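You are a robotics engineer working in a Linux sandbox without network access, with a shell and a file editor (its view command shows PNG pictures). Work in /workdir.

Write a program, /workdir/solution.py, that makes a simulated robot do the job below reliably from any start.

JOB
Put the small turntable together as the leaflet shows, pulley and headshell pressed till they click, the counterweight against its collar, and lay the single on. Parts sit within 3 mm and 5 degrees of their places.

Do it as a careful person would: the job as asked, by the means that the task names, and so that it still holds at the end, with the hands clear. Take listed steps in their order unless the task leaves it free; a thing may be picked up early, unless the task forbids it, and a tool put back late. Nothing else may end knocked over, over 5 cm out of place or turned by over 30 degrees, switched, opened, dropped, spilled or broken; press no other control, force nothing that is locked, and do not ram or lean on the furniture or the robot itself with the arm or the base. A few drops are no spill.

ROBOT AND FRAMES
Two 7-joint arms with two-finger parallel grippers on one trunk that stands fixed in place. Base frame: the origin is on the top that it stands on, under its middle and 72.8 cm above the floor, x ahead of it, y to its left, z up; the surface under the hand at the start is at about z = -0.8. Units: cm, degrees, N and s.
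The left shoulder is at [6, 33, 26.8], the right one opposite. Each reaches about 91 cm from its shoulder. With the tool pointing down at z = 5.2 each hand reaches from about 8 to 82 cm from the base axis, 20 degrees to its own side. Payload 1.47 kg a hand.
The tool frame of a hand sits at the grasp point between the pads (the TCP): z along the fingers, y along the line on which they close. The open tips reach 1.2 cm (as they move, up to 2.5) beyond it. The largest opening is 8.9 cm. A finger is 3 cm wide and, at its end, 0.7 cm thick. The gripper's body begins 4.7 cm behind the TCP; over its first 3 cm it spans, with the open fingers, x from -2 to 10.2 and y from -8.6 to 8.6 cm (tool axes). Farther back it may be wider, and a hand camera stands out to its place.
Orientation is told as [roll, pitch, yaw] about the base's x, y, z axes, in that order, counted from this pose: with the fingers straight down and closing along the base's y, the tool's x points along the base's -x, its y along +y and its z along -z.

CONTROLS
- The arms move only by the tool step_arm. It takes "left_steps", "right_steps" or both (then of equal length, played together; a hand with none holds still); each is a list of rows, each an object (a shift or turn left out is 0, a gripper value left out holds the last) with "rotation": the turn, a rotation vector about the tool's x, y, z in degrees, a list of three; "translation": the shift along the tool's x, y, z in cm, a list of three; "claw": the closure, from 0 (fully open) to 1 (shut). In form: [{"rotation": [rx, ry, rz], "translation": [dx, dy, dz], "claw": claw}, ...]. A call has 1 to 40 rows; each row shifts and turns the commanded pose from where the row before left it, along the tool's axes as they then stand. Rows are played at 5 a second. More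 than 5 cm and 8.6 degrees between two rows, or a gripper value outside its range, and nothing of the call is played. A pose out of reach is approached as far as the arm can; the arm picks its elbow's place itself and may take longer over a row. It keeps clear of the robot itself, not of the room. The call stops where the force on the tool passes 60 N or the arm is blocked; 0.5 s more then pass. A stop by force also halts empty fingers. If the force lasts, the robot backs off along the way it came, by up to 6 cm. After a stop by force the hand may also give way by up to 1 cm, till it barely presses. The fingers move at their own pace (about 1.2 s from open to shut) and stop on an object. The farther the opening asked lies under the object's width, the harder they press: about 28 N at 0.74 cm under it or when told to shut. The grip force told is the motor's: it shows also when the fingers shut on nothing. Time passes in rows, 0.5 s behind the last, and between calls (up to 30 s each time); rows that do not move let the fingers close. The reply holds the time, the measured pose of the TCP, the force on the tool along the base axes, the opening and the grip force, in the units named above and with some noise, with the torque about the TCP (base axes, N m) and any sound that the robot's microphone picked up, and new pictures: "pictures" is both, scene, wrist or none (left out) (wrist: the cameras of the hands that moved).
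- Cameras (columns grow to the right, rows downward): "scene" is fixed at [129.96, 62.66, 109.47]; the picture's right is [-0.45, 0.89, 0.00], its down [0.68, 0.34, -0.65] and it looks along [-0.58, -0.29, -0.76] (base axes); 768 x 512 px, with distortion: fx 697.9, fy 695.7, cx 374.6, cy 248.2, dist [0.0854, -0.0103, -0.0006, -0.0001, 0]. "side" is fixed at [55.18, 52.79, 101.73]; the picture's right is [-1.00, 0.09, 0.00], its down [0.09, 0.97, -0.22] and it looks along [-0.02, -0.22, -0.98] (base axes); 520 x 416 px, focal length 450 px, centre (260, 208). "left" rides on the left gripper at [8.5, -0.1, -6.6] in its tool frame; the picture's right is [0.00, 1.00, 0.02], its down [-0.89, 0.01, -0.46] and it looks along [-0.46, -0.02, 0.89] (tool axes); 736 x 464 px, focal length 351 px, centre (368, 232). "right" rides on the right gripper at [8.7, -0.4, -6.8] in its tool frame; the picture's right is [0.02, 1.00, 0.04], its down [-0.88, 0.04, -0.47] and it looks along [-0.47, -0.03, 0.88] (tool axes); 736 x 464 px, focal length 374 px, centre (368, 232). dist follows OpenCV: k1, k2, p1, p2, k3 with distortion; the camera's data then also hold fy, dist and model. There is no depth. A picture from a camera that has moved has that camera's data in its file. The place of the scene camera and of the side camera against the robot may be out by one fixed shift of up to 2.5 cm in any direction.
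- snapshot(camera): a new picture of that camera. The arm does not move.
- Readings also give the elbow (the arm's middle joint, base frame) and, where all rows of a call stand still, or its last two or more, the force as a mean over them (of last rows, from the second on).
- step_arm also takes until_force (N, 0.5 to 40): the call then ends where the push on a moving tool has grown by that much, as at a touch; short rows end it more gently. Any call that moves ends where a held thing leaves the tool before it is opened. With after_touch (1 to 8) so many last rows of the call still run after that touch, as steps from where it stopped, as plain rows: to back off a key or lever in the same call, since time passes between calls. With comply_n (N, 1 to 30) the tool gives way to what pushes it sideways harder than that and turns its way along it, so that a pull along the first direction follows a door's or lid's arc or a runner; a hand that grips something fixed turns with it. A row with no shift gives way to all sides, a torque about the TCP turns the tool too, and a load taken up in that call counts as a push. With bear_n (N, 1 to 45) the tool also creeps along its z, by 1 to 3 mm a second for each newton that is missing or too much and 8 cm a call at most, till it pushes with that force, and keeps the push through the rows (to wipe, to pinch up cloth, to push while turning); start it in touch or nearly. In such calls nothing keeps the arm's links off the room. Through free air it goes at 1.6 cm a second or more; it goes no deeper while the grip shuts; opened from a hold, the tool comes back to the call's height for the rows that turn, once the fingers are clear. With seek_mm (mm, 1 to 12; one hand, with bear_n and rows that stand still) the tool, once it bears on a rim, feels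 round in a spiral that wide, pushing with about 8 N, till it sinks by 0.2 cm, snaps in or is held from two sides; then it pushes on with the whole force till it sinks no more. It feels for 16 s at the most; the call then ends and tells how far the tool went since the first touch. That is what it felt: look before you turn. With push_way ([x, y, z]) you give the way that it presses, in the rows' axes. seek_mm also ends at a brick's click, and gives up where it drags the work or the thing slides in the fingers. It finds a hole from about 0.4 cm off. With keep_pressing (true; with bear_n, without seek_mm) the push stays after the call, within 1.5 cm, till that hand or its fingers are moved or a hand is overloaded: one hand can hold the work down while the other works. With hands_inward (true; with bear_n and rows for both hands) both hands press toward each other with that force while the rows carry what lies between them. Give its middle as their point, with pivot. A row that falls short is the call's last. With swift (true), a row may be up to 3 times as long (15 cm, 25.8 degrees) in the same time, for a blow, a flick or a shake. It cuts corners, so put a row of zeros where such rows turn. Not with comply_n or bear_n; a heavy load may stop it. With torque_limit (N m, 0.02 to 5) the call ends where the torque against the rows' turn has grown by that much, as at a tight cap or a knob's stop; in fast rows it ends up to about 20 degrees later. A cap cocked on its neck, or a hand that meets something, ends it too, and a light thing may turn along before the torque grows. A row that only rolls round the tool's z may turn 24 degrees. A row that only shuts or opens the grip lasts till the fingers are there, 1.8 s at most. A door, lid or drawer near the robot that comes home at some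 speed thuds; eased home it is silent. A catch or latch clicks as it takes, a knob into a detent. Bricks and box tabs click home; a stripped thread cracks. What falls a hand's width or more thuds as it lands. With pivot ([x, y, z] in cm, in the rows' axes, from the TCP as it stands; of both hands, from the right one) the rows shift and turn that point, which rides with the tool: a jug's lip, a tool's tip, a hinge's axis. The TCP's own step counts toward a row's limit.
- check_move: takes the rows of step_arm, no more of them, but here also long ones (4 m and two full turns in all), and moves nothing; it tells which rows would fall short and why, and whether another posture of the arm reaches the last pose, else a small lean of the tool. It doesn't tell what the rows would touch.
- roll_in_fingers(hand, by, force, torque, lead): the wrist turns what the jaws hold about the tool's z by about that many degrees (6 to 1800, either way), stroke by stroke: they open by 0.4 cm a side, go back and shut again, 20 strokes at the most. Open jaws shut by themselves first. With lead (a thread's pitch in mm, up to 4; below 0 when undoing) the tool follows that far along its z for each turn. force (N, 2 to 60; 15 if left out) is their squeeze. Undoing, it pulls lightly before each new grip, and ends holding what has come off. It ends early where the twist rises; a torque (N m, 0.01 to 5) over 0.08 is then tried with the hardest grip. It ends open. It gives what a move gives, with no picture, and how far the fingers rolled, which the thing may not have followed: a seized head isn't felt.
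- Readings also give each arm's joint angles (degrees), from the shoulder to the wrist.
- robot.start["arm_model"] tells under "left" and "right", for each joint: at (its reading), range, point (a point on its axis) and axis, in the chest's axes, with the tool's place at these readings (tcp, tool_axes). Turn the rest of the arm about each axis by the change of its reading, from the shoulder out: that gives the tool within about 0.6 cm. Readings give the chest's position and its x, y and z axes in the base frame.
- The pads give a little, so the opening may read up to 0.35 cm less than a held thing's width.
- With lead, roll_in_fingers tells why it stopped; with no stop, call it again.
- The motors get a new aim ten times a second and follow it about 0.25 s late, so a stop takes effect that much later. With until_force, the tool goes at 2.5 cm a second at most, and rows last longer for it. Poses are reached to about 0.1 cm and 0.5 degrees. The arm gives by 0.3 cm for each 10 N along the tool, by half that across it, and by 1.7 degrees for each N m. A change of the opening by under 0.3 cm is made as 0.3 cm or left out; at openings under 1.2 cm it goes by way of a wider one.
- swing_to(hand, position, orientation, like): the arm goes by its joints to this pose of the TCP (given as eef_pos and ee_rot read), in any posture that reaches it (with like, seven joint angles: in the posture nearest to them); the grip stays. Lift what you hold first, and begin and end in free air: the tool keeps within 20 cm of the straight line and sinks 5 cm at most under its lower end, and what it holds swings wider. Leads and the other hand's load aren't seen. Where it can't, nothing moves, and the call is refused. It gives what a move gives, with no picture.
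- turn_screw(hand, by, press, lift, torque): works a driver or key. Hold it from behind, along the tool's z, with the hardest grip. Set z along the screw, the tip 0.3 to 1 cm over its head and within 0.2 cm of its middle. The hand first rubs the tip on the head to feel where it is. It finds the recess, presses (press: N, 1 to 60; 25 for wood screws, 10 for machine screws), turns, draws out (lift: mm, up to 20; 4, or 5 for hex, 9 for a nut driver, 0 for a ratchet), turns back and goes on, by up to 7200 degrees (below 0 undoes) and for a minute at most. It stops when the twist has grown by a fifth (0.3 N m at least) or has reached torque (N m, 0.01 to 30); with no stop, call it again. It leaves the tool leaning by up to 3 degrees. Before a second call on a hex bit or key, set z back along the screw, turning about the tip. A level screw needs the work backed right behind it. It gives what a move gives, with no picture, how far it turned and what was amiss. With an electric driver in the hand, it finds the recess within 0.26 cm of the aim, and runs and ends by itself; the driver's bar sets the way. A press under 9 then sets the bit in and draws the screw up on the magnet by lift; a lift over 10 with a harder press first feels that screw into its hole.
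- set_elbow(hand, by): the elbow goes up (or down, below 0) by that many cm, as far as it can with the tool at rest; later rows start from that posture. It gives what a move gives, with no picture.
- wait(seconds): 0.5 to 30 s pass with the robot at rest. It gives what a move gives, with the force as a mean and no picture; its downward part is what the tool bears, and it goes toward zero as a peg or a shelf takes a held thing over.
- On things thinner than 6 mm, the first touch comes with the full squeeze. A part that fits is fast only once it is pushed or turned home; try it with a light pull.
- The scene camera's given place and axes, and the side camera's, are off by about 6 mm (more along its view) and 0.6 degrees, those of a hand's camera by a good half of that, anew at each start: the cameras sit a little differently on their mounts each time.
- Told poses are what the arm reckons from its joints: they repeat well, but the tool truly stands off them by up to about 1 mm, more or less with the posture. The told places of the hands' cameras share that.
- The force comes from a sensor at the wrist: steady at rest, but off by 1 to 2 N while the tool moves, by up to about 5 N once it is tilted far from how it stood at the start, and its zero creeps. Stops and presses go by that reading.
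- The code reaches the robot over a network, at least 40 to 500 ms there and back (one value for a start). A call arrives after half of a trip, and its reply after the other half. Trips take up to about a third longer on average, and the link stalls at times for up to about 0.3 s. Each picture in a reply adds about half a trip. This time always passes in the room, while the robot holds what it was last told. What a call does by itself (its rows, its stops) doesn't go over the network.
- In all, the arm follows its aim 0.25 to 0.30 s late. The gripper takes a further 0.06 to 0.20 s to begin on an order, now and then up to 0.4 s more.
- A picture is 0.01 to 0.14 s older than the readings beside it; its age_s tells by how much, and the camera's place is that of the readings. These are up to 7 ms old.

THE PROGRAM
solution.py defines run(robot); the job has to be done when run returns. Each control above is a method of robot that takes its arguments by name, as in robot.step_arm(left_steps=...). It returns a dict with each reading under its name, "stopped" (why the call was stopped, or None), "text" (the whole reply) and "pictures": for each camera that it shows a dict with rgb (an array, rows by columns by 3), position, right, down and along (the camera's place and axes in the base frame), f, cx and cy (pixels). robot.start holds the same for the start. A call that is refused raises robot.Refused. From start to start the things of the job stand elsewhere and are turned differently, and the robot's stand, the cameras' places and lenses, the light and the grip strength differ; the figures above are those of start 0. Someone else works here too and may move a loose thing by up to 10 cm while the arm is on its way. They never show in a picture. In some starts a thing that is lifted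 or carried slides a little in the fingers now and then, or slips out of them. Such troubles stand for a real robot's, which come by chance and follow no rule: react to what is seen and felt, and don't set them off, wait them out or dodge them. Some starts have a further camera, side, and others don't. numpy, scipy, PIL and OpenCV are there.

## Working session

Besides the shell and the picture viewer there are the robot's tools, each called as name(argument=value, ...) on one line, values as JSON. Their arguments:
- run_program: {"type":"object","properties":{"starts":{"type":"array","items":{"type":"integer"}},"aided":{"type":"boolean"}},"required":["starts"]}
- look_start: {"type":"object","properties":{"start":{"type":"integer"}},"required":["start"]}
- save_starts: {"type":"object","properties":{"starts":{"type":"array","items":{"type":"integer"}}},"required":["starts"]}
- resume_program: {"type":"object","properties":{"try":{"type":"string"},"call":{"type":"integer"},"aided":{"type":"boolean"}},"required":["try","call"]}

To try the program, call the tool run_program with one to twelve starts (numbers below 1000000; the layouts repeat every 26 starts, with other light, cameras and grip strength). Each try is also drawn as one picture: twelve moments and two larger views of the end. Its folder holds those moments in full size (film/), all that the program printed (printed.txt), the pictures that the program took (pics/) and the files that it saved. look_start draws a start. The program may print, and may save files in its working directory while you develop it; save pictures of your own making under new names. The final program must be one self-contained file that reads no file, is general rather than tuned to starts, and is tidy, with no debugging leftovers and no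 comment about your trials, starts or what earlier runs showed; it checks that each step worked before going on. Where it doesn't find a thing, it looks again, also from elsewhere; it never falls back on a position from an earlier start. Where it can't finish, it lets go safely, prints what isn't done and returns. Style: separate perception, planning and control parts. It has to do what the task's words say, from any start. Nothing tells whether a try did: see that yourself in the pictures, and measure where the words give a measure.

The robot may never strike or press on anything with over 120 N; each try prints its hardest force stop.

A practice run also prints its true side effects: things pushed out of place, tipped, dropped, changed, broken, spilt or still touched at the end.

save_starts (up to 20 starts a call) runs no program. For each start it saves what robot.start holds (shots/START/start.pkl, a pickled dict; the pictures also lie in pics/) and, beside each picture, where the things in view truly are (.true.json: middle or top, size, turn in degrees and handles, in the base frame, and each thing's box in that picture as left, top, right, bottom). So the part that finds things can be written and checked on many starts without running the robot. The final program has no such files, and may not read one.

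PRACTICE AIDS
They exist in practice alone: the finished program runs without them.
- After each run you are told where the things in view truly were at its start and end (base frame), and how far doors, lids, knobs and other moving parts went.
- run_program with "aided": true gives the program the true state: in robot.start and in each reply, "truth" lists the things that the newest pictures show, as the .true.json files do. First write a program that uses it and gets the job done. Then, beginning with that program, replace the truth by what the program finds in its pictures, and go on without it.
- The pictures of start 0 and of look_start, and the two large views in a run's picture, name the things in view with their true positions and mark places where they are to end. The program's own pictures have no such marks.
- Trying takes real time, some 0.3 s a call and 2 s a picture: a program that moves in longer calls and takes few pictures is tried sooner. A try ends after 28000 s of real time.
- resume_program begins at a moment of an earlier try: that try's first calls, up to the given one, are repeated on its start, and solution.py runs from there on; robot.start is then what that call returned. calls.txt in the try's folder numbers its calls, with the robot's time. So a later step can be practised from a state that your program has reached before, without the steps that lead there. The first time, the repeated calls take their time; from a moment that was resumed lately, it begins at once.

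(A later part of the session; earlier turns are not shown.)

run_program(starts=[0,27,2,3,31,6,58,7,8,9,11,38], aided=true)

```text
start 0: the program ran to its end; ended at 27 s after 19 calls; force stops 0; side effects: none; picture: runs/009_start0/film.png
truly, at the start (base frame, cm): turntable plinth middle [60.4, 20.5, 5.0], turned 3.0 degrees; idler wheel middle [59.6, 36.1, 0.6], turned -173.0 degrees; platter hub middle [82.8, 33.8, 2.7], turned -99.0 degrees; teal platter middle [34.2, 18.0, 2.8], turned 49.0 degrees; tone arm middle [22.1, 22.6, 4.2], turned -179.0 degrees; counterweight middle [47.2, 33.3, 1.3], turned 180.0 degrees; centre adaptor middle [68.8, 38.0, 0.5], turned 60.0 degrees; vinyl single middle [84.2, 18.9, 2.7], turned 180.0 degrees; motor pulley middle [62.5, 34.9, 0.8], turned 59.0 degrees; headshell middle [37.0, 32.6, 1.2], turned 72.0 degrees; leaflet middle [60.3, -10.4, 12.5], turned 178.0 degrees; red work board middle [58.3, 22.3, 2.5], turned -179.0 degrees
truly, at the end (base frame, cm): turntable plinth middle [60.4, 20.5, 5.0], turned 3.0 degrees; idler wheel middle [59.6, 36.1, 0.6], turned -173.0 degrees; platter hub middle [82.8, 33.8, 2.7], turned -99.0 degrees; teal platter middle [34.2, 18.0, 2.8], turned 49.0 degrees; tone arm middle [22.1, 22.6, 4.2], turned -179.0 degrees; counterweight middle [47.2, 33.3, 1.3], turned 180.0 degrees; centre adaptor middle [68.8, 38.0, 0.5], turned 60.0 degrees; vinyl single middle [84.2, 18.9, 2.7], turned 180.0 degrees; motor pulley middle [62.5, 34.9, 0.8], turned 59.0 degrees; headshell middle [37.0, 32.6, 1.2], turned 72.0 degrees; leaflet middle [60.3, -10.4, 12.5], turned 178.0 degrees; red work board middle [58.3, 22.3, 2.5], turned -179.0 degrees
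  #1 2.6 r step_ 6  p[39.08,2.98,42.74] r[0.2,0.1,-0.1] F[0.0,0.1,0.2] M[-0.01,0.01,0.0] w8.89 g0.1 q[38,6,10,77,-1,97,-132] 
  #2 4.8 r swing 0  p[50.28,-3.94,33.92] r[39.5,34.4,-43.9] F[-1.2,-0.1,0.3] M[-0.04,-0.11,-0.13] w8.89 g0.1 q[22,-8,-3,122,57,53,-135] 
  #3 8.1 l swing 0  p[28.23,24.85,22.62] r[0.0,10.0,179.8] F[0.2,-0.1,0.0] M[0.01,0.04,0.0] w8.89 g0.0 q[23,-60,1,163,-4,68,24] 
[0.05 0.2 ]
  #5 10.7 l step_ 7  p[45.19,31.17,22.62] r[0.0,10.0,179.9] F[0.0,-0.2,-0.2] M[0.02,-0.01,0.0] w8.89 g0.0 q[17,-22,-13,142,-8,50,9] 
[0.09 0.1 ]
  #7 13.1 l step_ 7  p[61.23,31.42,22.39] r[0.0,15.0,179.9] F[0.5,-0.2,0.0] M[0.04,0.07,0.01] w8.89 g0.0 q[17,6,-16,116,2,44,0] 
[0.08 0.1 ]
  #9 15.3 l step_ 6  p[75.32,31.79,21.34] r[0.0,24.7,179.9] F[0.1,0.0,-0.2] M[0.0,0.01,-0.01] w8.89 g0.1 q[14,29,-16,90,11,37,-6] 
[0.03 0.32]
  #11 19.9 l step_ 17  p[77.58,31.66,21.89] r[13.8,-5.9,-70.6] F[0.2,-0.3,0.0] M[0.04,0.03,0.0] w8.89 g0.1 q[20,44,-32,66,26,62,99] 
[0.06 0.23]
  #13 21.7 l swing 0  p[67.01,30.99,22.74] r[0.0,0.0,-89.9] F[0.1,-0.4,0.2] M[0.05,0.01,0.0] w8.89 g0.1 q[3,28,-1,79,1,73,92] 
[0.09 0.1 ]
  #15 24.3 l step_ 7  p[49.02,32.54,22.41] r[0.1,-4.9,-90.0] F[0.0,-0.4,-0.2] M[0.05,0.01,0.0] w8.89 g0.0 q[0,-7,-2,126,5,62,86] 
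[0.09 0.14]
  #17 26.8 l step_ 7  p[32.61,29.98,22.65] r[0.1,0.2,-110.1] F[0.1,-0.1,-0.4] M[0.01,0.02,0.01] w8.89 g0.1 q[5,-42,2,153,1,69,75] 
[0.06 0.25]

start 27: the program ran to its end; ended at 26 s after 19 calls; force stops 0; side effects: none; picture: runs/009_start27/film.png
truly, at the start (base frame, cm): turntable plinth middle [54.4, 13.3, 5.2], turned -170.0 degrees; idler wheel middle [26.5, 29.2, 0.8], turned 129.0 degrees; platter hub middle [78.4, 32.3, 2.9], turned 0.0 degrees; teal platter middle [30.1, 14.4, 3.0], turned 53.0 degrees; tone arm middle [18.1, 19.2, 4.4], turned 180.0 degrees; counterweight middle [43.5, 29.3, 1.5], turned 180.0 degrees; centre adaptor middle [56.2, 29.6, 1.0], turned 62.0 degrees; vinyl single middle [80.1, 14.1, 2.9], turned 169.0 degrees; motor pulley middle [47.6, 31.4, 1.0], turned -2.0 degrees; headshell middle [33.1, 28.2, 1.4], turned 24.0 degrees; leaflet middle [50.4, -13.3, 12.7], turned 171.0 degrees; red work board middle [54.3, 18.0, 2.7], turned 180.0 degrees
truly, at the end (base frame, cm): turntable plinth middle [54.4, 13.3, 5.2], turned -170.0 degrees; idler wheel middle [26.5, 29.2, 0.8], turned 129.0 degrees; platter hub middle [78.4, 32.3, 2.9], turned 0.0 degrees; teal platter middle [30.1, 14.4, 3.0], turned 53.0 degrees; tone arm middle [18.1, 19.2, 4.4], turned 180.0 degrees; counterweight middle [43.5, 29.3, 1.5], turned 180.0 degrees; centre adaptor middle [56.2, 29.6, 1.0], turned 62.0 degrees; vinyl single middle [80.1, 14.1, 2.9], turned 169.0 degrees; motor pulley middle [47.6, 31.4, 1.0], turned -2.0 degrees; headshell middle [33.1, 28.2, 1.4], turned 24.0 degrees; leaflet middle [50.4, -13.3, 12.7], turned 171.0 degrees; red work board middle [54.3, 18.0, 2.7], turned 180.0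 degrees
  #1 3.0 r step_ 6  p[46.26,-0.24,39.89] r[0.0,0.0,0.0] F[-0.2,-0.1,0.0] M[0.01,-0.03,0.0] w8.87 g0.0 q[26,11,15,76,-3,94,-139] 
  #2 5.1 r swing 0  p[45.22,-6.2,33.84] r[39.1,38.2,-36.3] F[-0.7,-0.3,-0.4] M[0.05,-0.08,-0.1] w8.87 g0.2 q[11,-13,2,126,58,66,-141] 
  #3 8.7 l swing 0  p[26.85,23.49,22.28] r[0.0,10.2,-180.0] F[0.3,0.4,-0.1] M[-0.06,0.03,-0.01] w8.87 g0.0 q[28,-63,1,165,-4,69,30] 
[0.02 0.2 ]
  #5 11.1 l step_ 7  p[43.9,29.51,22.25] r[0.1,10.0,-179.9] F[0.0,0.0,-0.1] M[0.01,0.0,0.0] w8.87 g0.1 q[22,-25,-15,144,-10,51,13] 
[0.07 0.13]
  #7 13.4 l step_ 7  p[59.95,29.53,22.16] r[-0.2,14.8,179.9] F[-0.2,0.0,-0.1] M[0.01,-0.05,0.0] w8.87 g0.0 q[22,4,-18,118,0,43,4] 
[0.09 0.28]
  #9 15.6 l step_ 6  p[74.12,29.45,21.55] r[0.2,24.8,-179.8] F[-0.1,0.7,0.2] M[-0.08,-0.02,-0.04] w8.87 g0.1 q[18,27,-18,94,11,36,-3] 
[0.09 0.29]
  #11 19.3 l step_ 13  p[73.64,30.26,20.96] r[15.1,0.9,-99.8] F[0.2,-0.2,0.3] M[0.04,0.02,0.0] w8.87 g0.0 q[24,34,-30,82,22,54,70] 
[0.03 0.22]
  #13 21.1 l swing 0  p[61.52,29.53,21.95] r[0.2,-0.2,-89.9] F[0.0,0.1,0.4] M[-0.02,0.0,0.0] w8.87 g0.0 q[4,17,-1,97,0,66,93] 
[0.04 0.3 ]
  #15 23.7 l step_ 7  p[43.47,31.46,21.45] r[0.1,-4.9,-90.0] F[-0.1,0.2,-0.1] M[-0.04,-0.03,0.0] w8.87 g0.1 q[2,-17,-2,137,5,60,88] 
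[0.06 0.14]
  #17 25.9 l step_ 6  p[27.98,29.65,21.84] r[0.1,0.0,-110.0] F[-0.4,-0.1,0.1] M[0.02,-0.05,0.0] w8.87 g0.2 q[7,-54,2,160,1,74,77] 
[0.08 0.1 ]

start 2: the program ran to its end; ended at 25 s after 19 calls; force stops 0; side effects: none; picture: runs/009_start2/film.png
truly, at the start (base frame, cm): turntable plinth middle [53.5, 18.2, 5.3], turned -163.0 degrees; idler wheel middle [55.8, 37.2, 0.9], turned 162.0 degrees; platter hub middle [79.5, 38.2, 3.0], turned 153.0 degrees; teal platter middle [29.2, 18.1, 3.1], turned 101.0 degrees; tone arm middle [17.0, 22.3, 4.5], turned -177.0 degrees; counterweight middle [41.7, 33.7, 1.6], turned -177.0 degrees; centre adaptor middle [71.5, 39.5, 0.8], turned 79.0 degrees; vinyl single middle [79.1, 20.5, 3.0], turned 15.0 degrees; motor pulley middle [47.7, 36.2, 1.1], turned -124.0 degrees; headshell middle [31.2, 31.7, 1.5], turned -88.0 degrees; leaflet middle [53.8, -4.3, 12.8], turned -178.0 degrees; red work board middle [53.2, 23.1, 2.8], turned -177.0 degrees
truly, at the end (base frame, cm): turntable plinth middle [53.5, 18.2, 5.3], turned -163.0 degrees; idler wheel middle [55.8, 37.2, 0.9], turned 162.0 degrees; platter hub middle [79.5, 38.2, 3.0], turned 153.0 degrees; teal platter middle [29.2, 18.1, 3.1], turned 101.0 degrees; tone arm middle [17.0, 22.3, 4.5], turned -177.0 degrees; counterweight middle [41.7, 33.7, 1.6], turned -177.0 degrees; centre adaptor middle [71.5, 39.5, 0.8], turned 79.0 degrees; vinyl single middle [79.1, 20.5, 3.0], turned 15.0 degrees; motor pulley middle [47.7, 36.2, 1.1], turned -124.0 degrees; headshell middle [31.2, 31.7, 1.5], turned -88.0 degrees; leaflet middle [53.8, -4.3, 12.8], turned -178.0 degrees; red work board middle [53.2, 23.1, 2.8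], turned -177.0 degrees
  #1 2.6 r step_ 6  p[46.3,-0.46,46.69] r[0.0,0.0,0.0] F[0.2,0.2,-0.1] M[-0.04,0.03,-0.01] w8.88 g0.0 q[29,19,15,52,-5,109,-138] 
  #2 4.9 r swing 0  p[46.67,-3.56,34.13] r[35.4,32.6,-34.5] F[0.3,0.2,0.0] M[-0.04,0.04,0.04] w8.88 g0.1 q[18,-8,1,119,51,64,-137] 
  #3 7.8 l swing 0  p[24.58,22.5,22.71] r[0.0,9.8,179.8] F[-0.1,0.1,0.0] M[-0.02,-0.02,0.0] w8.88 g0.0 q[35,-66,0,165,-6,74,36] 
[0.05 0.28]
  #5 10.2 l step_ 7  p[41.2,29.75,22.7] r[-0.1,9.8,179.9] F[-0.2,-0.2,-0.3] M[0.02,-0.04,0.01] w8.88 g0.0 q[29,-32,-21,148,-16,54,18] 
[0.09 0.24]
  #7 11.9 l swing 0  p[57.15,30.98,22.52] r[-0.1,14.8,180.0] F[-0.2,0.1,0.0] M[-0.02,-0.04,0.0] w8.88 g0.0 q[4,-2,-2,124,-1,43,3] 
[0.06 0.22]
  #9 14.1 l step_ 6  p[71.28,32.16,21.57] r[0.3,24.9,-179.8] F[-0.1,-0.2,0.2] M[0.02,-0.02,0.02] w8.88 g0.0 q[3,20,-2,102,1,33,0] 
[0.11 0.3 ]
  #11 18.4 l step_ 16  p[73.67,34.94,22.13] r[13.8,-5.4,-70.6] F[-0.2,-0.3,-0.1] M[0.03,-0.03,0.02] w8.88 g0.0 q[13,32,-20,81,14,55,100] 
[0.05 0.22]
  #13 19.9 l swing 0  p[63.7,33.06,22.62] r[0.4,0.1,-90.2] F[-0.3,-0.1,0.2] M[0.01,-0.03,0.0] w8.88 g0.1 q[1,21,-1,91,0,68,90] 
[0.06 0.46]
  #15 22.3 l step_ 7  p[45.68,33.69,22.25] r[0.2,-5.0,-90.1] F[-0.3,-0.5,-0.3] M[0.06,-0.03,0.0] w8.88 g0.1 q[-1,-13,-2,132,5,62,84] 
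[0.06 0.22]
  #17 24.6 l step_ 7  p[29.55,29.67,22.6] r[0.0,0.0,-110.0] F[0.0,-0.1,-0.2] M[0.01,-0.01,0.0] w8.88 g0.1 q[5,-50,3,156,2,73,76] 
[0.05 0.  ]

start 3: the program ran to its end; ended at 25 s after 19 calls; force stops 0; side effects: none; picture: runs/009_start3/film.png
truly, at the start (base frame, cm): turntable plinth middle [57.2, 10.0, 5.2], turned 170.0 degrees; idler wheel middle [49.7, 33.8, -0.1], turned 36.0 degrees; platter hub middle [79.2, 25.9, 2.9], turned 179.0 degrees; teal platter middle [34.3, 11.8, 3.0], turned 12.0 degrees; tone arm middle [22.4, 16.8, 4.3], turned 179.0 degrees; counterweight middle [47.8, 26.5, 1.4], turned 179.0 degrees; centre adaptor middle [69.7, 25.0, 1.0], turned -62.0 degrees; vinyl single middle [84.3, 10.8, 2.8], turned -4.0 degrees; motor pulley middle [53.3, 26.0, 1.0], turned -41.0 degrees; headshell middle [39.0, 25.3, 1.3], turned -142.0 degrees; leaflet middle [57.3, -15.3, 12.6], turned 175.0 degrees; red work board middle [58.5, 15.1, 2.6], turned 179.0 degrees
truly, at the end (base frame, cm): turntable plinth middle [57.2, 10.0, 5.2], turned 170.0 degrees; idler wheel middle [49.7, 33.8, -0.1], turned 36.0 degrees; platter hub middle [79.2, 25.9, 2.9], turned 179.0 degrees; teal platter middle [34.3, 11.8, 3.0], turned 12.0 degrees; tone arm middle [22.4, 16.8, 4.3], turned 179.0 degrees; counterweight middle [47.8, 26.5, 1.4], turned 179.0 degrees; centre adaptor middle [69.7, 25.0, 1.0], turned -62.0 degrees; vinyl single middle [84.3, 10.8, 2.8], turned -4.0 degrees; motor pulley middle [53.3, 26.0, 1.0], turned -41.0 degrees; headshell middle [39.0, 25.3, 1.3], turned -142.0 degrees; leaflet middle [57.3, -15.3, 12.6], turned 175.0 degrees; red work board middle [58.5, 15.1, 2.6], turned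 179.0 degrees
  #1 2.6 r step_ 6  p[38.83,-4.58,41.84] r[0.0,0.0,0.0] F[0.3,-0.3,0.1] M[0.03,0.06,0.0] w8.88 g0.1 q[36,-6,5,92,0,94,-140] 
  #2 4.6 r swing 0  p[51.85,-11.2,34.46] r[39.0,27.3,-37.1] F[0.4,-0.1,0.6] M[-0.03,0.01,0.02] w8.88 g0.0 q[13,-7,-4,117,50,64,-145] 
  #3 9.2 l swing 0  p[29.47,19.7,22.44] r[-0.1,10.1,179.9] F[-0.1,0.3,0.0] M[-0.04,-0.01,0.01] w8.88 g0.0 q[33,-50,1,159,-6,62,36] 
[0.05 0.16]
  #5 11.5 l step_ 7  p[46.6,25.45,22.42] r[-0.1,10.1,179.9] F[-0.4,0.3,0.2] M[-0.06,-0.05,0.0] w8.88 g0.1 q[26,-18,-14,138,-9,50,18] 
[0.06 0.16]
  #7 13.6 l step_ 7  p[62.62,25.14,22.07] r[0.1,14.6,179.8] F[-0.4,0.0,0.0] M[0.0,-0.05,0.02] w8.88 g0.1 q[24,10,-17,111,2,45,7] 
[0.05 0.47]
  #9 15.5 l step_ 6  p[76.82,24.79,21.05] r[-0.1,24.8,179.9] F[-0.3,0.2,-0.1] M[-0.04,-0.06,0.0] w8.88 g0.1 q[20,33,-17,84,9,39,2] 
[0.08 0.23]
  #11 19.0 l step_ 13  p[78.8,23.36,21.53] r[14.8,0.3,-99.9] F[-0.2,0.0,0.0] M[-0.01,-0.03,0.02] w8.88 g0.0 q[21,48,-26,56,22,65,78] 
[0.08 0.21]
  #13 20.6 l swing 0  p[67.38,22.63,22.53] r[0.2,0.0,-90.0] F[-0.1,0.0,0.2] M[0.02,0.0,0.0] w8.88 g0.1 q[10,31,0,75,0,74,100] 
[0.02 0.2 ]
  #15 22.7 l step_ 7  p[49.26,24.92,22.34] r[0.2,-4.9,-89.9] F[-0.2,0.2,0.1] M[-0.03,-0.02,0.01] w8.88 g0.0 q[8,-6,0,125,6,60,96] 
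[0.1  0.25]
  #17 25.0 l step_ 7  p[32.86,23.46,22.45] r[-0.1,0.0,-109.9] F[-0.4,-0.2,-0.1] M[0.03,-0.05,0.0] w8.88 g0.0 q[14,-38,5,150,3,68,86] 
[0.09 0.14]

start 31: the program ran to its end; ended at 26 s after 19 calls; force stops 0; side effects: none; picture: runs/009_start31/film.png
truly, at the start (base frame, cm): turntable plinth middle [58.5, 12.6, 5.4], turned 172.0 degrees; idler wheel middle [60.6, 29.6, 1.0], turned 97.0 degrees; platter hub middle [83.4, 32.2, 3.1], turned 179.0 degrees; teal platter middle [35.5, 12.8, 3.2], turned 128.0 degrees; tone arm middle [23.3, 17.1, 4.6], turned -178.0 degrees; counterweight middle [48.2, 28.3, 1.7], turned -178.0 degrees; centre adaptor middle [69.2, 29.0, 1.2], turned 153.0 degrees; vinyl single middle [85.5, 14.7, 3.1], turned 2.0 degrees; motor pulley middle [57.4, 28.1, 1.2], turned -134.0 degrees; headshell middle [39.1, 30.3, 1.6], turned 84.0 degrees; leaflet middle [62.4, -15.7, 12.9], turned -172.0 degrees; red work board middle [59.5, 17.5, 2.9], turned -178.0 degrees
truly, at the end (base frame, cm): turntable plinth middle [58.5, 12.6, 5.4], turned 172.0 degrees; idler wheel middle [60.6, 29.6, 1.0], turned 97.0 degrees; platter hub middle [83.4, 32.2, 3.1], turned 179.0 degrees; teal platter middle [35.5, 12.8, 3.2], turned 128.0 degrees; tone arm middle [23.3, 17.1, 4.6], turned -178.0 degrees; counterweight middle [48.2, 28.3, 1.7], turned -178.0 degrees; centre adaptor middle [69.2, 29.0, 1.2], turned 153.0 degrees; vinyl single middle [85.5, 14.7, 3.1], turned 2.0 degrees; motor pulley middle [57.4, 28.1, 1.2], turned -134.0 degrees; headshell middle [39.1, 30.3, 1.6], turned 84.0 degrees; leaflet middle [62.4, -15.7, 12.9], turned -172.0 degrees; red work board middle [59.5, 17.5,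 2.9], turned -178.0 degrees
  #1 2.5 r step_ 6  p[51.51,-3.33,40.91] r[-0.1,-0.1,-0.1] F[0.2,0.1,-0.1] M[-0.01,0.02,-0.01] w8.88 g0.1 q[11,20,32,64,-10,99,-141] 
  #2 4.6 r swing 0  p[52.04,-9.0,34.16] r[38.3,32.6,-37.3] F[0.1,1.2,0.2] M[-0.16,0.02,0.0] w8.88 g0.0 q[4,-4,6,115,53,67,-142] 
  #3 9.1 l swing 0  p[32.22,23.0,21.9] r[0.1,9.9,179.9] F[0.4,-0.4,0.4] M[0.06,0.06,0.01] w8.88 g0.1 q[23,-48,0,159,-4,59,25] 
[0.06 0.18]
  #5 11.5 l step_ 7  p[48.99,29.57,21.88] r[0.1,9.9,179.8] F[0.3,-0.2,0.4] M[0.02,0.06,0.01] w8.88 g0.0 q[18,-14,-13,136,-5,48,8] 
[0.03 0.26]
  #7 13.7 l step_ 7  p[65.07,30.24,21.83] r[0.1,14.9,179.9] F[-0.2,0.0,-0.6] M[-0.01,-0.06,0.01] w8.88 g0.0 q[16,14,-14,106,4,45,0] 
[0.06 0.19]
  #9 15.7 l step_ 6  p[79.25,30.78,21.23] r[-0.1,24.8,179.8] F[0.1,0.1,-0.7] M[-0.03,-0.03,0.0] w8.88 g0.1 q[10,37,-11,78,9,42,-3] 
[0.06 0.27]
  #11 19.4 l step_ 13  p[77.3,30.14,20.1] r[14.8,1.1,-99.9] F[0.1,0.2,0.0] M[-0.03,0.02,-0.01] w8.88 g0.0 q[19,43,-26,69,22,58,71] 
[0.04 0.17]
  #13 20.9 l swing 0  p[65.07,28.64,21.51] r[0.2,0.0,-90.2] F[-0.3,0.2,0.1] M[-0.03,-0.04,0.0] w8.88 g0.0 q[5,24,-1,87,0,69,94] 
[0.06 0.28]
  #15 23.3 l step_ 7  p[47.01,29.85,21.02] r[0.1,-4.8,-90.1] F[0.2,0.1,0.0] M[-0.02,0.03,0.0] w8.88 g0.0 q[4,-10,-2,131,5,59,89] 
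[0.04 0.24]
  #17 25.3 l step_ 6  p[31.58,28.07,21.47] r[0.1,0.1,-109.9] F[0.1,0.0,-0.2] M[0.0,0.03,0.0] w8.88 g0.1 q[8,-43,2,155,2,68,79] 
[0.04 0.17]

start 6: the program ran to its end; ended at 32 s after 19 calls; force stops 0; side effects: none; picture: runs/009_start6/film.png
truly, at the start (base frame, cm): turntable plinth middle [55.1, 10.8, 5.3], turned 174.0 degrees; idler wheel middle [57.2, 30.0, 0.9], turned -36.0 degrees; platter hub middle [77.5, 31.2, 2.1], turned 142.0 degrees; teal platter middle [32.4, 13.3, 3.1], turned 82.0 degrees; tone arm middle [20.5, 18.5, 4.5], turned 178.0 degrees; counterweight middle [46.2, 27.8, 1.6], turned 178.0 degrees; centre adaptor middle [69.6, 26.0, 1.1], turned 33.0 degrees; vinyl single middle [82.3, 11.5, 2.9], turned -168.0 degrees; motor pulley middle [48.9, 29.9, 1.1], turned 99.0 degrees; headshell middle [35.3, 28.2, 1.4], turned -20.0 degrees; leaflet middle [51.7, -17.1, 12.7], turned 179.0 degrees; red work board middle [56.7, 16.2, 2.7], turned 178.0 degrees
truly, at the end (base frame, cm): turntable plinth middle [55.1, 10.8, 5.3], turned 174.0 degrees; idler wheel middle [57.2, 30.0, 0.9], turned -36.0 degrees; platter hub middle [77.5, 31.2, 2.1], turned 142.0 degrees; teal platter middle [32.4, 13.3, 3.1], turned 82.0 degrees; tone arm middle [20.5, 18.5, 4.5], turned 178.0 degrees; counterweight middle [46.2, 27.8, 1.6], turned 178.0 degrees; centre adaptor middle [69.6, 26.0, 1.1], turned 33.0 degrees; vinyl single middle [82.3, 11.5, 2.9], turned -168.0 degrees; motor pulley middle [48.9, 29.9, 1.1], turned 99.0 degrees; headshell middle [35.3, 28.2, 1.4], turned -20.0 degrees; leaflet middle [51.7, -17.1, 12.7], turned 179.0 degrees; red work board middle [56.7, 16.2, 2.7], turned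 178.0 degrees
  #1 2.6 r step_ 6  p[51.92,-1.15,41.86] r[0.0,0.1,0.0] F[0.2,0.2,-0.2] M[-0.04,0.03,0.0] w8.88 g0.0 q[20,25,24,54,-10,103,-140] 
  #2 5.3 r swing 0  p[47.63,-9.56,33.58] r[43.5,37.9,-40.6] F[-0.2,-0.5,0.4] M[-0.04,-0.01,0.02] w8.88 g0.0 q[10,-14,0,129,62,62,-144] 
  #3 8.9 l swing 0  p[27.18,21.23,22.49] r[0.0,10.1,180.0] F[0.1,-0.2,0.1] M[0.01,0.0,0.01] w8.88 g0.2 q[34,-58,0,162,-6,67,36] 
[0.05 0.1 ]
  #5 12.0 l step_ 7  p[44.33,26.93,22.45] r[0.0,10.1,-179.8] F[-0.5,-0.3,0.1] M[0.02,-0.08,0.01] w8.88 g0.1 q[27,-24,-16,143,-11,51,18] 
[0.06 0.22]
  #7 14.9 l step_ 7  p[60.39,26.57,22.17] r[-0.1,15.0,-180.0] F[0.0,0.1,0.5] M[-0.05,0.03,-0.01] w8.88 g0.0 q[27,6,-20,117,0,43,7] 
[0.06 0.1 ]
  #9 17.6 l step_ 6  p[74.56,26.26,21.11] r[0.0,24.8,-179.9] F[-0.1,-0.4,-0.1] M[0.01,0.01,0.01] w8.88 g0.1 q[22,28,-20,92,10,36,0] 
[0.09 0.22]
  #11 22.0 l step_ 13  p[75.48,25.03,21.35] r[15.1,0.7,-99.8] F[0.1,-0.5,-0.2] M[0.04,-0.01,0.01] w8.88 g0.0 q[27,39,-31,73,23,58,75] 
[0.03 0.3 ]
  #13 24.5 l swing 0  p[63.79,24.24,22.47] r[0.0,0.2,-90.0] F[-0.1,-0.1,0.0] M[0.02,-0.02,0.01] w8.88 g0.1 q[10,22,-1,88,0,70,99] 
[0.05 0.2 ]
  #15 27.4 l step_ 7  p[45.79,26.51,22.16] r[-0.1,-4.9,-89.9] F[0.3,0.0,-0.2] M[0.0,0.04,-0.01] w8.88 g0.0 q[8,-12,-1,132,5,61,94] 
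[0.04 0.17]
  #17 30.4 l step_ 7  p[29.56,25.23,22.37] r[0.0,0.1,-110.1] F[-0.3,-0.3,0.1] M[0.05,-0.04,0.0] w8.88 g0.2 q[14,-47,4,155,3,71,85] 
[0.07 0.14]

start 58: the program ran to its end; ended at 26 s after 19 calls; force stops 0; side effects: none; picture: runs/009_start58/film.png
truly, at the start (base frame, cm): turntable plinth middle [55.1, 10.8, 5.3], turned 174.0 degrees; idler wheel middle [57.2, 30.0, 0.9], turned -36.0 degrees; platter hub middle [77.4, 33.0, 2.1], turned -178.0 degrees; teal platter middle [32.4, 13.3, 3.1], turned 82.0 degrees; tone arm middle [20.5, 18.5, 4.5], turned 178.0 degrees; counterweight middle [46.2, 27.8, 1.6], turned 178.0 degrees; centre adaptor middle [69.6, 26.0, 1.1], turned 33.0 degrees; vinyl single middle [82.3, 11.5, 2.9], turned -168.0 degrees; motor pulley middle [48.9, 29.9, 1.1], turned 99.0 degrees; headshell middle [35.3, 28.2, 1.4], turned -20.0 degrees; leaflet middle [51.4, -16.4, 12.7], turned 177.0 degrees; red work board middle [56.7, 16.2, 2.7], turned 178.0 degrees
truly, at the end (base frame, cm): turntable plinth middle [55.1, 10.8, 5.3], turned 174.0 degrees; idler wheel middle [57.2, 30.0, 0.9], turned -36.0 degrees; platter hub middle [77.4, 33.0, 2.1], turned -178.0 degrees; teal platter middle [32.4, 13.3, 3.1], turned 82.0 degrees; tone arm middle [20.5, 18.5, 4.5], turned 178.0 degrees; counterweight middle [46.2, 27.8, 1.6], turned 178.0 degrees; centre adaptor middle [69.6, 26.0, 1.1], turned 33.0 degrees; vinyl single middle [82.3, 11.5, 2.9], turned -168.0 degrees; motor pulley middle [48.9, 29.9, 1.1], turned 99.0 degrees; headshell middle [35.3, 28.2, 1.4], turned -20.0 degrees; leaflet middle [51.4, -16.4, 12.7], turned 177.0 degrees; red work board middle [56.7, 16.2, 2.7],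 turned 178.0 degrees
  #1 2.6 r step_ 6  p[46.24,-1.41,49.35] r[0.1,0.0,0.0] F[0.4,-0.2,-0.2] M[0.02,0.06,0.0] w8.88 g0.0 q[32,24,12,40,-6,117,-139] 
  #2 5.3 r swing 0  p[48.4,-9.28,33.91] r[42.1,37.5,-49.3] F[-0.6,0.4,1.2] M[-0.18,0.0,-0.09] w8.88 g0.1 q[14,-17,-1,132,62,53,-137] 
  #3 8.6 l swing 0  p[29.64,21.61,22.21] r[0.1,10.2,179.9] F[0.3,0.3,-0.3] M[-0.04,0.03,0.0] w8.88 g0.1 q[30,-52,0,161,-6,63,32] 
[0.05 0.25]
  #5 11.1 l step_ 7  p[46.79,27.32,22.24] r[0.1,10.1,-179.9] F[-0.3,0.0,-0.1] M[0.0,-0.05,0.0] w8.88 g0.0 q[24,-18,-14,139,-8,49,15] 
[0.07 0.16]
  #7 13.4 l step_ 7  p[62.81,26.96,22.1] r[0.1,14.9,-180.0] F[-0.2,0.2,0.1] M[-0.02,-0.04,0.0] w8.88 g0.1 q[22,10,-16,111,2,44,5] 
[0.05 0.14]
  #9 15.5 l step_ 6  p[77.02,26.64,21.44] r[-0.2,24.9,180.0] F[0.0,0.3,0.0] M[-0.04,-0.04,-0.01] w8.88 g0.1 q[18,33,-16,84,9,39,0] 
[0.05 0.22]
  #11 19.1 l step_ 13  p[77.57,27.92,21.13] r[14.9,0.9,-100.0] F[-0.1,0.0,0.0] M[0.0,-0.03,0.01] w8.88 g0.0 q[20,43,-27,66,23,60,73] 
[0.04 0.19]
  #13 20.8 l swing 0  p[65.52,27.6,21.86] r[0.0,0.0,-90.0] F[0.7,0.2,-0.1] M[-0.03,0.09,0.0] w8.88 g0.0 q[6,25,-1,85,0,70,95] 
[0.05 0.  ]
  #15 23.0 l step_ 7  p[47.47,29.8,21.46] r[0.1,-5.0,-89.9] F[0.2,0.2,0.2] M[-0.02,0.04,0.0] w8.88 g0.1 q[4,-10,-2,130,6,60,89] 
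[0.06 0.15]
  #17 25.1 l step_ 6  p[31.77,28.01,21.85] r[0.3,0.2,-110.1] F[0.3,0.4,-0.2] M[-0.06,0.04,0.0] w8.88 g0.2 q[8,-43,2,154,2,68,79] 
[0.09 0.37]

start 7: the program ran to its end; ended at 37 s after 19 calls; force stops 0; side effects: none; picture: runs/009_start7/film.png
truly, at the start (base frame, cm): turntable plinth middle [56.4, 17.7, 4.9], turned 178.0 degrees; idler wheel middle [57.1, 37.2, 0.1], turned 81.0 degrees; platter hub middle [64.0, 31.5, 2.6], turned -123.0 degrees; teal platter middle [33.6, 18.0, 2.7], turned -138.0 degrees; tone arm middle [21.7, 23.0, 4.1], turned 179.0 degrees; counterweight middle [47.1, 32.8, 1.2], turned 179.0 degrees; centre adaptor middle [85.4, 37.3, 0.3], turned -103.0 degrees; vinyl single middle [83.6, 17.4, 2.6], turned 14.0 degrees; motor pulley middle [50.3, 31.9, 0.7], turned 150.0 degrees; headshell middle [38.1, 31.4, 1.1], turned 115.0 degrees; leaflet middle [44.0, -9.8, 12.4], turned -176.0 degrees; red work board middle [57.9, 21.5, 2.4], turned 179.0 degrees
truly, at the end (base frame, cm): turntable plinth middle [56.4, 17.7, 4.9], turned 178.0 degrees; idler wheel middle [57.1, 37.2, 0.1], turned 81.0 degrees; platter hub middle [64.0, 31.5, 2.6], turned -123.0 degrees; teal platter middle [33.6, 18.0, 2.7], turned -138.0 degrees; tone arm middle [21.7, 23.0, 4.1], turned 179.0 degrees; counterweight middle [47.1, 32.8, 1.2], turned 179.0 degrees; centre adaptor middle [85.4, 37.3, 0.3], turned -103.0 degrees; vinyl single middle [83.6, 17.4, 2.6], turned 14.0 degrees; motor pulley middle [50.3, 31.9, 0.7], turned 150.0 degrees; headshell middle [38.1, 31.4, 1.1], turned 115.0 degrees; leaflet middle [44.0, -9.8, 12.4], turned -176.0 degrees; red work board middle [57.9, 21.5, 2.4],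 turned 179.0 degrees
  #1 2.7 r step_ 6  p[53.28,-2.6,41.33] r[0.1,-0.1,0.0] F[0.0,-0.1,0.0] M[0.02,-0.01,-0.01] w8.89 g0.1 q[14,26,31,55,-13,102,-140] 
  #2 5.4 r swing 0  p[50.97,-4.04,33.52] r[38.2,30.4,-30.0] F[-0.1,0.2,-0.2] M[0.01,-0.01,0.01] w8.89 g0.1 q[11,0,5,111,52,66,-144] 
  #3 11.6 l step_ 25  p[31.16,25.32,21.7] r[0.1,10.0,179.9] F[0.0,0.1,-0.1] M[-0.03,0.0,-0.01] w8.89 g0.0 q[15,-53,4,162,0,61,18] 
[0.05 0.15]
  #5 15.1 l step_ 7  p[48.23,31.31,21.66] r[0.2,9.9,-180.0] F[0.1,0.1,0.2] M[-0.02,0.0,-0.01] w8.89 g0.0 q[10,-15,-7,137,-3,48,5] 
[0.05 0.22]
  #7 18.3 l step_ 7  p[64.31,31.31,21.53] r[0.1,14.6,179.9] F[0.0,-0.1,0.0] M[0.01,0.0,0.01] w8.89 g0.0 q[9,12,-8,108,2,45,0] 
[0.06 0.43]
  #9 21.2 l step_ 6  p[78.65,31.31,20.96] r[0.2,24.9,-179.8] F[0.3,0.2,0.8] M[-0.03,0.09,-0.01] w8.89 g0.1 q[6,35,-6,80,5,40,-1] 
[0.1  0.24]
  #11 26.7 l step_ 17  p[77.46,31.74,20.29] r[13.6,-6.1,-70.6] F[0.3,0.1,0.2] M[-0.02,0.06,-0.01] w8.89 g0.1 q[16,42,-24,68,20,58,101] 
[0.09 0.27]
  #13 29.2 l swing 0  p[67.26,31.62,21.33] r[0.1,0.1,-89.9] F[-0.4,0.4,0.2] M[-0.04,-0.06,-0.02] w8.89 g0.1 q[2,29,0,80,0,71,91] 
[0.08 0.17]
  #15 32.6 l step_ 7  p[49.19,33.49,20.97] r[0.0,-4.8,-90.0] F[0.0,0.0,-0.4] M[0.01,0.01,-0.01] w8.89 g0.1 q[-1,-6,-2,126,5,60,84] 
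[0.04 0.2 ]
  #17 35.5 l step_ 6  p[33.37,31.52,21.36] r[0.0,0.2,-109.9] F[0.0,-0.1,-0.2] M[0.01,0.01,0.0] w8.89 g0.1 q[2,-40,1,153,0,66,73] 
[0.08 0.22]

start 8: the program ran to its end; ended at 24 s after 19 calls; force stops 0; side effects: none; picture: runs/009_start8/film.png
truly, at the start (base frame, cm): turntable plinth middle [57.3, 9.9, 5.4], turned -170.0 degrees; idler wheel middle [33.1, 24.1, 1.0], turned -85.0 degrees; platter hub middle [78.0, 25.5, 3.1], turned 168.0 degrees; teal platter middle [34.2, 11.4, 3.2], turned -95.0 degrees; tone arm middle [22.7, 17.3, 4.5], turned 175.0 degrees; counterweight middle [48.0, 27.3, 1.6], turned 103.0 degrees; centre adaptor middle [55.3, 25.5, 1.2], turned -75.0 degrees; vinyl single middle [84.0, 6.7, 3.0], turned 1.0 degrees; motor pulley middle [53.5, 31.4, 0.3], turned 143.0 degrees; headshell middle [39.0, 27.1, 1.5], turned 143.0 degrees; leaflet middle [56.1, -18.8, 12.8], turned 176.0 degrees; red work board middle [58.6, 12.9, 2.8], turned 175.0 degrees
truly, at the end (base frame, cm): turntable plinth middle [57.3, 9.9, 5.4], turned -170.0 degrees; idler wheel middle [33.1, 24.1, 1.0], turned -85.0 degrees; platter hub middle [78.0, 25.5, 3.1], turned 168.0 degrees; teal platter middle [34.2, 11.4, 3.2], turned -95.0 degrees; tone arm middle [22.7, 17.3, 4.5], turned 175.0 degrees; counterweight middle [48.0, 27.3, 1.6], turned 103.0 degrees; centre adaptor middle [55.3, 25.5, 1.2], turned -75.0 degrees; vinyl single middle [84.0, 6.7, 3.0], turned 1.0 degrees; motor pulley middle [53.5, 31.4, 0.3], turned 143.0 degrees; headshell middle [39.0, 27.1, 1.5], turned 143.0 degrees; leaflet middle [56.1, -18.8, 12.8], turned 176.0 degrees; red work board middle [58.6, 12.9, 2.8], turned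 175.0 degrees
  #1 2.6 r step_ 6  p[38.98,-3.53,45.48] r[0.0,0.0,-0.1] F[0.3,0.2,0.2] M[-0.04,0.04,-0.01] w8.89 g0.0 q[36,-2,5,81,0,101,-138] 
  #2 4.6 r swing 0  p[48.1,-11.13,33.64] r[39.3,39.4,-50.0] F[-0.6,-1.7,0.2] M[0.12,-0.04,-0.03] w8.89 g0.2 q[10,-16,-1,131,60,59,-136] 
  #3 7.8 l swing 0  p[32.76,18.72,21.99] r[-0.1,10.0,179.8] F[-0.2,-0.5,-0.1] M[0.06,-0.03,0.0] w8.89 g0.0 q[31,-41,0,156,-6,57,34] 
[0.07 0.21]
  #5 10.1 l step_ 7  p[50.3,23.35,22.0] r[0.0,10.0,180.0] F[-0.4,-0.3,-0.3] M[0.05,-0.06,0.01] w8.89 g0.0 q[26,-9,-12,131,-6,48,17] 
[0.12 0.  ]
  #7 12.2 l step_ 7  p[66.29,21.67,22.0] r[-0.2,14.8,179.9] F[-0.4,0.0,-0.2] M[0.0,-0.07,0.0] w8.89 g0.1 q[22,18,-12,100,1,48,10] 
[0.06 0.28]
  #9 14.1 l step_ 6  p[80.41,20.12,21.34] r[0.1,24.8,-180.0] F[-0.1,-0.1,-0.1] M[0.02,-0.06,0.01] w8.89 g0.1 q[19,43,-13,68,6,46,8] 
[0.05 0.22]
  #11 17.9 l swing 0  p[79.73,23.61,20.61] r[13.0,-7.4,-70.9] F[-0.2,-0.8,0.0] M[0.12,-0.05,0.03] w8.89 g0.0 q[6,49,1,53,0,63,117] 
[0.02 0.15]
  #13 19.9 l step_ 6  p[69.75,23.89,21.68] r[0.1,-0.1,-89.9] F[0.0,0.0,0.0] M[0.01,-0.01,0.0] w8.89 g0.0 q[6,37,4,68,-2,76,99] 
[0.05 0.17]
  #15 22.0 l step_ 7  p[51.73,27.32,21.13] r[0.0,-5.1,-89.9] F[0.3,0.0,-0.2] M[0.0,0.04,-0.01] w8.89 g0.0 q[1,-1,4,121,6,60,92] 
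[0.12 0.14]
  #17 23.9 l step_ 6  p[36.16,26.26,21.56] r[0.1,0.2,-110.2] F[0.1,-0.1,0.1] M[0.01,0.02,-0.01] w8.89 g0.1 q[6,-32,6,148,4,64,79] 
[0.13 0.3 ]

start 9: the program ran to its end; ended at 27 s after 19 calls; force stops 0; side effects: none; picture: runs/009_start9/film.png
truly, at the start (base frame, cm): turntable plinth middle [53.8, 11.4, 5.3], turned 176.0 degrees; idler wheel middle [49.0, 33.3, 0.5], turned 0.0 degrees; platter hub middle [84.7, 25.9, 3.0], turned 90.0 degrees; teal platter middle [31.0, 15.2, 3.1], turned -76.0 degrees; tone arm middle [19.4, 20.9, 4.5], turned 176.0 degrees; counterweight middle [45.4, 29.1, 1.6], turned 176.0 degrees; centre adaptor middle [68.3, 32.1, 0.7], turned 49.0 degrees; vinyl single middle [80.9, 11.4, 3.0], turned -179.0 degrees; motor pulley middle [60.7, 33.0, 0.2], turned -160.0 degrees; headshell middle [37.5, 29.9, 1.5], turned -65.0 degrees; leaflet middle [41.6, -12.8, 12.8], turned 176.0 degrees; red work board middle [55.4, 17.1, 2.8], turned 176.0 degrees
truly, at the end (base frame, cm): turntable plinth middle [53.8, 11.4, 5.3], turned 176.0 degrees; idler wheel middle [49.0, 33.3, 0.5], turned 0.0 degrees; platter hub middle [84.7, 25.9, 3.0], turned 90.0 degrees; teal platter middle [31.0, 15.2, 3.1], turned -76.0 degrees; tone arm middle [19.4, 20.9, 4.5], turned 176.0 degrees; counterweight middle [45.4, 29.1, 1.6], turned 176.0 degrees; centre adaptor middle [68.3, 32.1, 0.7], turned 49.0 degrees; vinyl single middle [80.9, 11.4, 3.0], turned -179.0 degrees; motor pulley middle [60.7, 33.0, 0.2], turned -160.0 degrees; headshell middle [37.5, 29.9, 1.5], turned -65.0 degrees; leaflet middle [41.6, -12.8, 12.8], turned 176.0 degrees; red work board middle [55.4, 17.1, 2.8], turned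 176.0 degrees
  #1 2.5 r step_ 6  p[46.17,-2.28,40.85] r[0.0,0.1,0.0] F[0.0,0.2,0.0] M[-0.03,-0.01,0.0] w8.88 g0.1 q[26,9,13,77,-2,95,-141] 
  #2 4.8 r swing 0  p[45.93,-6.65,33.86] r[42.7,32.4,-34.8] F[-1.3,0.0,0.8] M[-0.1,-0.13,-0.15] w8.88 g0.1 q[14,-15,1,128,58,61,-145] 
  #3 9.4 l swing 0  p[30.96,22.47,21.82] r[0.2,10.0,-180.0] F[0.2,0.2,0.1] M[-0.02,0.03,0.0] w8.88 g0.0 q[26,-50,0,161,-5,61,28] 
[0.02 0.2 ]
  #5 11.8 l step_ 7  p[48.44,27.07,21.84] r[0.2,10.0,180.0] F[-0.2,-0.1,0.0] M[0.01,-0.02,0.0] w8.88 g0.1 q[21,-14,-12,136,-6,48,13] 
[0.09 0.2 ]
  #7 14.1 l step_ 7  p[64.47,25.41,21.89] r[-0.1,14.7,179.8] F[-0.2,0.1,0.2] M[-0.01,-0.01,0.0] w8.88 g0.0 q[20,14,-13,106,1,46,7] 
[0.03 0.36]
  #9 16.1 l step_ 6  p[78.56,23.94,21.46] r[0.0,24.8,179.9] F[-0.4,0.5,0.0] M[-0.08,-0.04,-0.03] w8.88 g0.2 q[18,37,-14,78,7,42,4] 
[0.1  0.22]
  #11 20.6 l step_ 17  p[76.33,28.01,20.16] r[13.4,-7.1,-70.9] F[-0.1,0.2,0.2] M[-0.03,0.0,-0.01] w8.88 g0.0 q[23,41,-30,72,25,57,101] 
[0.06 0.15]
  #13 22.3 l swing 0  p[66.59,28.7,21.22] r[0.1,0.2,-90.2] F[0.3,-0.1,0.0] M[0.02,0.06,0.0] w8.88 g0.1 q[5,28,-1,82,0,70,94] 
[0.05 0.3 ]
  #15 24.7 l step_ 7  p[48.64,32.04,20.64] r[-0.1,-4.9,-90.0] F[0.0,-0.3,0.5] M[0.04,0.0,0.0] w8.88 g0.0 q[2,-7,-3,128,5,59,86] 
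[0.08 0.14]
  #17 26.8 l step_ 6  p[33.39,31.08,21.22] r[0.2,0.1,-109.9] F[0.2,-0.3,0.2] M[0.06,0.03,-0.01] w8.88 g0.0 q[4,-40,0,154,0,66,74] 
[0.12 0.24]

start 11: the program ran to its end; ended at 30 s after 19 calls; force stops 0; side effects: none; picture: runs/009_start11/film.png
truly, at the start (base frame, cm): turntable plinth middle [54.2, 10.8, 5.5], turned 177.0 degrees; idler wheel middle [54.6, 33.7, 0.2], turned 145.0 degrees; platter hub middle [85.7, 26.4, 3.2], turned -175.0 degrees; teal platter middle [30.8, 13.2, 3.3], turned -76.0 degrees; tone arm middle [19.2, 19.0, 4.6], turned 175.0 degrees; counterweight middle [45.2, 27.1, 1.7], turned 175.0 degrees; centre adaptor middle [63.0, 26.1, 1.3], turned -25.0 degrees; vinyl single middle [80.6, 9.2, 3.1], turned 157.0 degrees; motor pulley middle [59.2, 25.9, 1.3], turned 37.0 degrees; headshell middle [36.2, 30.1, 1.6], turned -82.0 degrees; leaflet middle [43.8, -14.6, 12.9], turned 169.0 degrees; red work board middle [55.2, 15.1, 2.9], turned 175.0 degrees
truly, at the end (base frame, cm): turntable plinth middle [54.2, 10.8, 5.5], turned 177.0 degrees; idler wheel middle [54.6, 33.7, 0.2], turned 145.0 degrees; platter hub middle [85.7, 26.4, 3.2], turned -175.0 degrees; teal platter middle [30.8, 13.2, 3.3], turned -76.0 degrees; tone arm middle [19.2, 19.0, 4.6], turned 175.0 degrees; counterweight middle [45.2, 27.1, 1.7], turned 175.0 degrees; centre adaptor middle [63.0, 26.1, 1.3], turned -25.0 degrees; vinyl single middle [80.6, 9.2, 3.1], turned 157.0 degrees; motor pulley middle [59.2, 25.9, 1.3], turned 37.0 degrees; headshell middle [36.2, 30.1, 1.6], turned -82.0 degrees; leaflet middle [43.8, -14.6, 12.9], turned 169.0 degrees; red work board middle [55.2, 15.1, 2.9],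 turned 175.0 degrees
  #1 2.9 r step_ 6  p[46.24,-0.91,49.96] r[0.0,-0.1,0.0] F[0.1,0.4,0.4] M[-0.05,0.02,-0.02] w8.88 g0.1 q[35,33,13,22,-8,126,-139] right hand out of reach, approached as far as the arm can: row 6 (row 6: the arm is stretched; short by 0.7 cm and 0.0 degrees)
  #2 6.2 r swing 0  p[45.7,-11.37,34.23] r[36.4,26.6,-38.9] F[-0.3,-0.7,0.1] M[0.07,-0.02,-0.01] w8.88 g0.1 q[12,-19,-1,128,47,63,-141] 
  #3 9.5 l swing 0  p[28.47,21.26,21.44] r[0.0,10.0,-180.0] F[0.2,0.1,0.0] M[-0.01,0.02,0.0] w8.88 g0.0 q[32,-55,0,163,-6,63,35] 
[0.06 0.  ]
  #5 12.3 l step_ 7  p[45.89,26.11,21.47] r[-0.1,10.0,-180.0] F[0.0,-0.3,-0.1] M[0.05,-0.01,0.01] w8.88 g0.2 q[26,-19,-15,141,-9,48,18] 
[0.1 0.1]
  #7 15.0 l step_ 7  p[62.0,24.78,21.5] r[-0.1,14.9,179.9] F[0.5,-0.5,0.1] M[0.08,0.06,0.01] w8.88 g0.0 q[25,9,-17,113,0,44,8] 
[0.1  0.16]
  #9 17.5 l step_ 6  p[76.19,23.59,20.93] r[0.1,25.0,-179.9] F[0.4,-0.3,-0.4] M[0.07,0.01,0.02] w8.88 g0.1 q[22,32,-17,86,8,38,4] 
[0.08 0.11]
  #11 21.5 l step_ 13  p[75.23,24.86,20.01] r[15.2,-0.1,-99.9] F[-0.2,-0.1,-0.4] M[0.02,-0.03,0.01] w8.88 g0.3 q[26,39,-28,76,23,55,75] 
[0.06 0.23]
  #13 23.5 l swing 0  p[62.82,24.93,21.06] r[0.0,-0.1,-90.1] F[0.4,-0.2,-0.1] M[0.02,0.06,0.0] w8.88 g0.1 q[8,21,0,93,0,66,98] 
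[0.04 0.14]
  #15 26.3 l step_ 7  p[44.85,27.94,20.58] r[0.0,-4.9,-90.1] F[0.1,-0.3,0.3] M[0.04,0.03,0.0] w8.88 g0.2 q[6,-14,-2,135,5,58,92] 
[0.03 0.14]
  #17 28.8 l step_ 6  p[29.46,27.47,21.0] r[0.0,0.1,-110.1] F[0.2,0.2,-0.1] M[-0.02,0.05,0.01] w8.88 g0.1 q[11,-48,2,158,2,70,82] 
[0.06 0.14]

start 38: the program ran to its end; ended at 27 s after 19 calls; force stops 0; side effects: none; picture: runs/009_start38/film.png
truly, at the start (base frame, cm): turntable plinth middle [54.5, 24.0, 4.9], turned 172.0 degrees; idler wheel middle [61.2, 42.7, 0.5], turned -125.0 degrees; platter hub middle [81.9, 46.1, 2.6], turned -144.0 degrees; teal platter middle [32.0, 23.2, 2.7], turned -12.0 degrees; tone arm middle [19.6, 26.7, 4.1], turned -174.0 degrees; counterweight middle [43.7, 39.4, 1.2], turned -174.0 degrees; centre adaptor middle [72.5, 36.3, 0.7], turned -1.0 degrees; vinyl single middle [81.8, 28.1, 2.6], turned -3.0 degrees; motor pulley middle [46.5, 41.8, 0.7], turned -3.0 degrees; headshell middle [36.6, 36.4, 1.1], turned -138.0 degrees; leaflet middle [53.9, -1.0, 12.4], turned -168.0 degrees; red work board middle [55.7, 29.3, 2.4], turned -174.0 degrees
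truly, at the end (base frame, cm): turntable plinth middle [54.5, 24.0, 4.9], turned 172.0 degrees; idler wheel middle [61.2, 42.7, 0.5], turned -125.0 degrees; platter hub middle [81.9, 46.1, 2.6], turned -144.0 degrees; teal platter middle [32.0, 23.2, 2.7], turned -12.0 degrees; tone arm middle [19.6, 26.7, 4.1], turned -174.0 degrees; counterweight middle [43.7, 39.4, 1.2], turned -174.0 degrees; centre adaptor middle [72.5, 36.3, 0.7], turned -1.0 degrees; vinyl single middle [81.8, 28.1, 2.6], turned -3.0 degrees; motor pulley middle [46.5, 41.8, 0.7], turned -3.0 degrees; headshell middle [36.6, 36.4, 1.1], turned -138.0 degrees; leaflet middle [53.9, -1.0, 12.4], turned -168.0 degrees; red work board middle [55.7, 29.3, 2.4], turned -174.0 degrees
  #1 2.4 r step_ 6  p[49.09,1.57,46.23] r[0.2,-0.1,0.1] F[-0.3,-0.1,-0.7] M[0.03,-0.03,0.01] w8.9 g0.0 q[36,35,10,27,-7,118,-139] right hand out of reach, approached as far as the arm can: row 5 (row 5: the arm is stretched; short by 0.4 cm and 0.0 degrees)
  #2 4.7 r swing 0  p[52.11,4.33,35.13] r[38.2,22.2,-19.8] F[-0.3,-0.3,-0.3] M[0.07,-0.02,-0.06] w8.9 g0.2 q[22,9,4,98,45,64,-143] 
  #3 10.4 l step_ 25  p[25.63,30.72,22.74] r[-0.1,10.0,-180.0] F[0.1,0.0,-0.5] M[0.0,0.0,0.01] w8.9 g0.1 q[15,-74,-4,167,-7,77,14] 
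[0.07 0.1 ]
  #5 12.6 l step_ 7  p[42.0,38.47,22.73] r[0.0,9.9,-179.9] F[0.0,0.0,0.0] M[0.0,-0.02,0.0] w8.9 g0.0 q[14,-30,-21,146,-12,53,1] 
[0.1  0.14]
  #7 14.2 l swing 0  p[57.89,40.38,22.44] r[0.0,15.0,180.0] F[0.2,-0.1,0.0] M[0.03,0.04,0.01] w8.9 g0.1 q[-4,1,-4,121,4,43,-11] 
[0.04 0.  ]
  #9 16.2 l step_ 6  p[71.98,42.23,21.11] r[-0.2,25.0,179.9] F[0.0,0.0,0.0] M[0.01,-0.01,0.01] w8.9 g0.1 q[-9,23,0,99,6,34,-13] 
[0.13 0.18]
  #11 20.3 l step_ 16  p[74.83,39.57,22.07] r[14.5,-3.9,-70.7] F[-0.1,-0.1,-0.2] M[0.03,-0.04,0.01] w8.9 g0.0 q[9,35,-21,76,15,56,97] 
[0.06 0.2 ]
  #13 21.7 l swing 0  p[64.17,38.33,22.95] r[0.3,-0.1,-90.1] F[-0.2,-0.2,0.0] M[0.02,-0.03,0.01] w8.9 g0.1 q[-4,22,-1,88,1,70,84] 
[0.05 0.33]
  #15 23.9 l step_ 7  p[46.22,38.46,22.82] r[0.0,-5.0,-90.0] F[0.1,0.0,-0.3] M[0.01,0.0,0.01] w8.9 g0.1 q[-7,-11,-3,129,5,63,78] 
[0.03 0.  ]
  #17 26.2 l step_ 7  p[29.6,34.62,22.89] r[0.0,-0.1,-109.9] F[-0.1,-0.1,-0.2] M[0.02,-0.01,0.0] w8.9 g0.2 q[-4,-50,0,156,0,74,66] 
[0.13 0.14]
```

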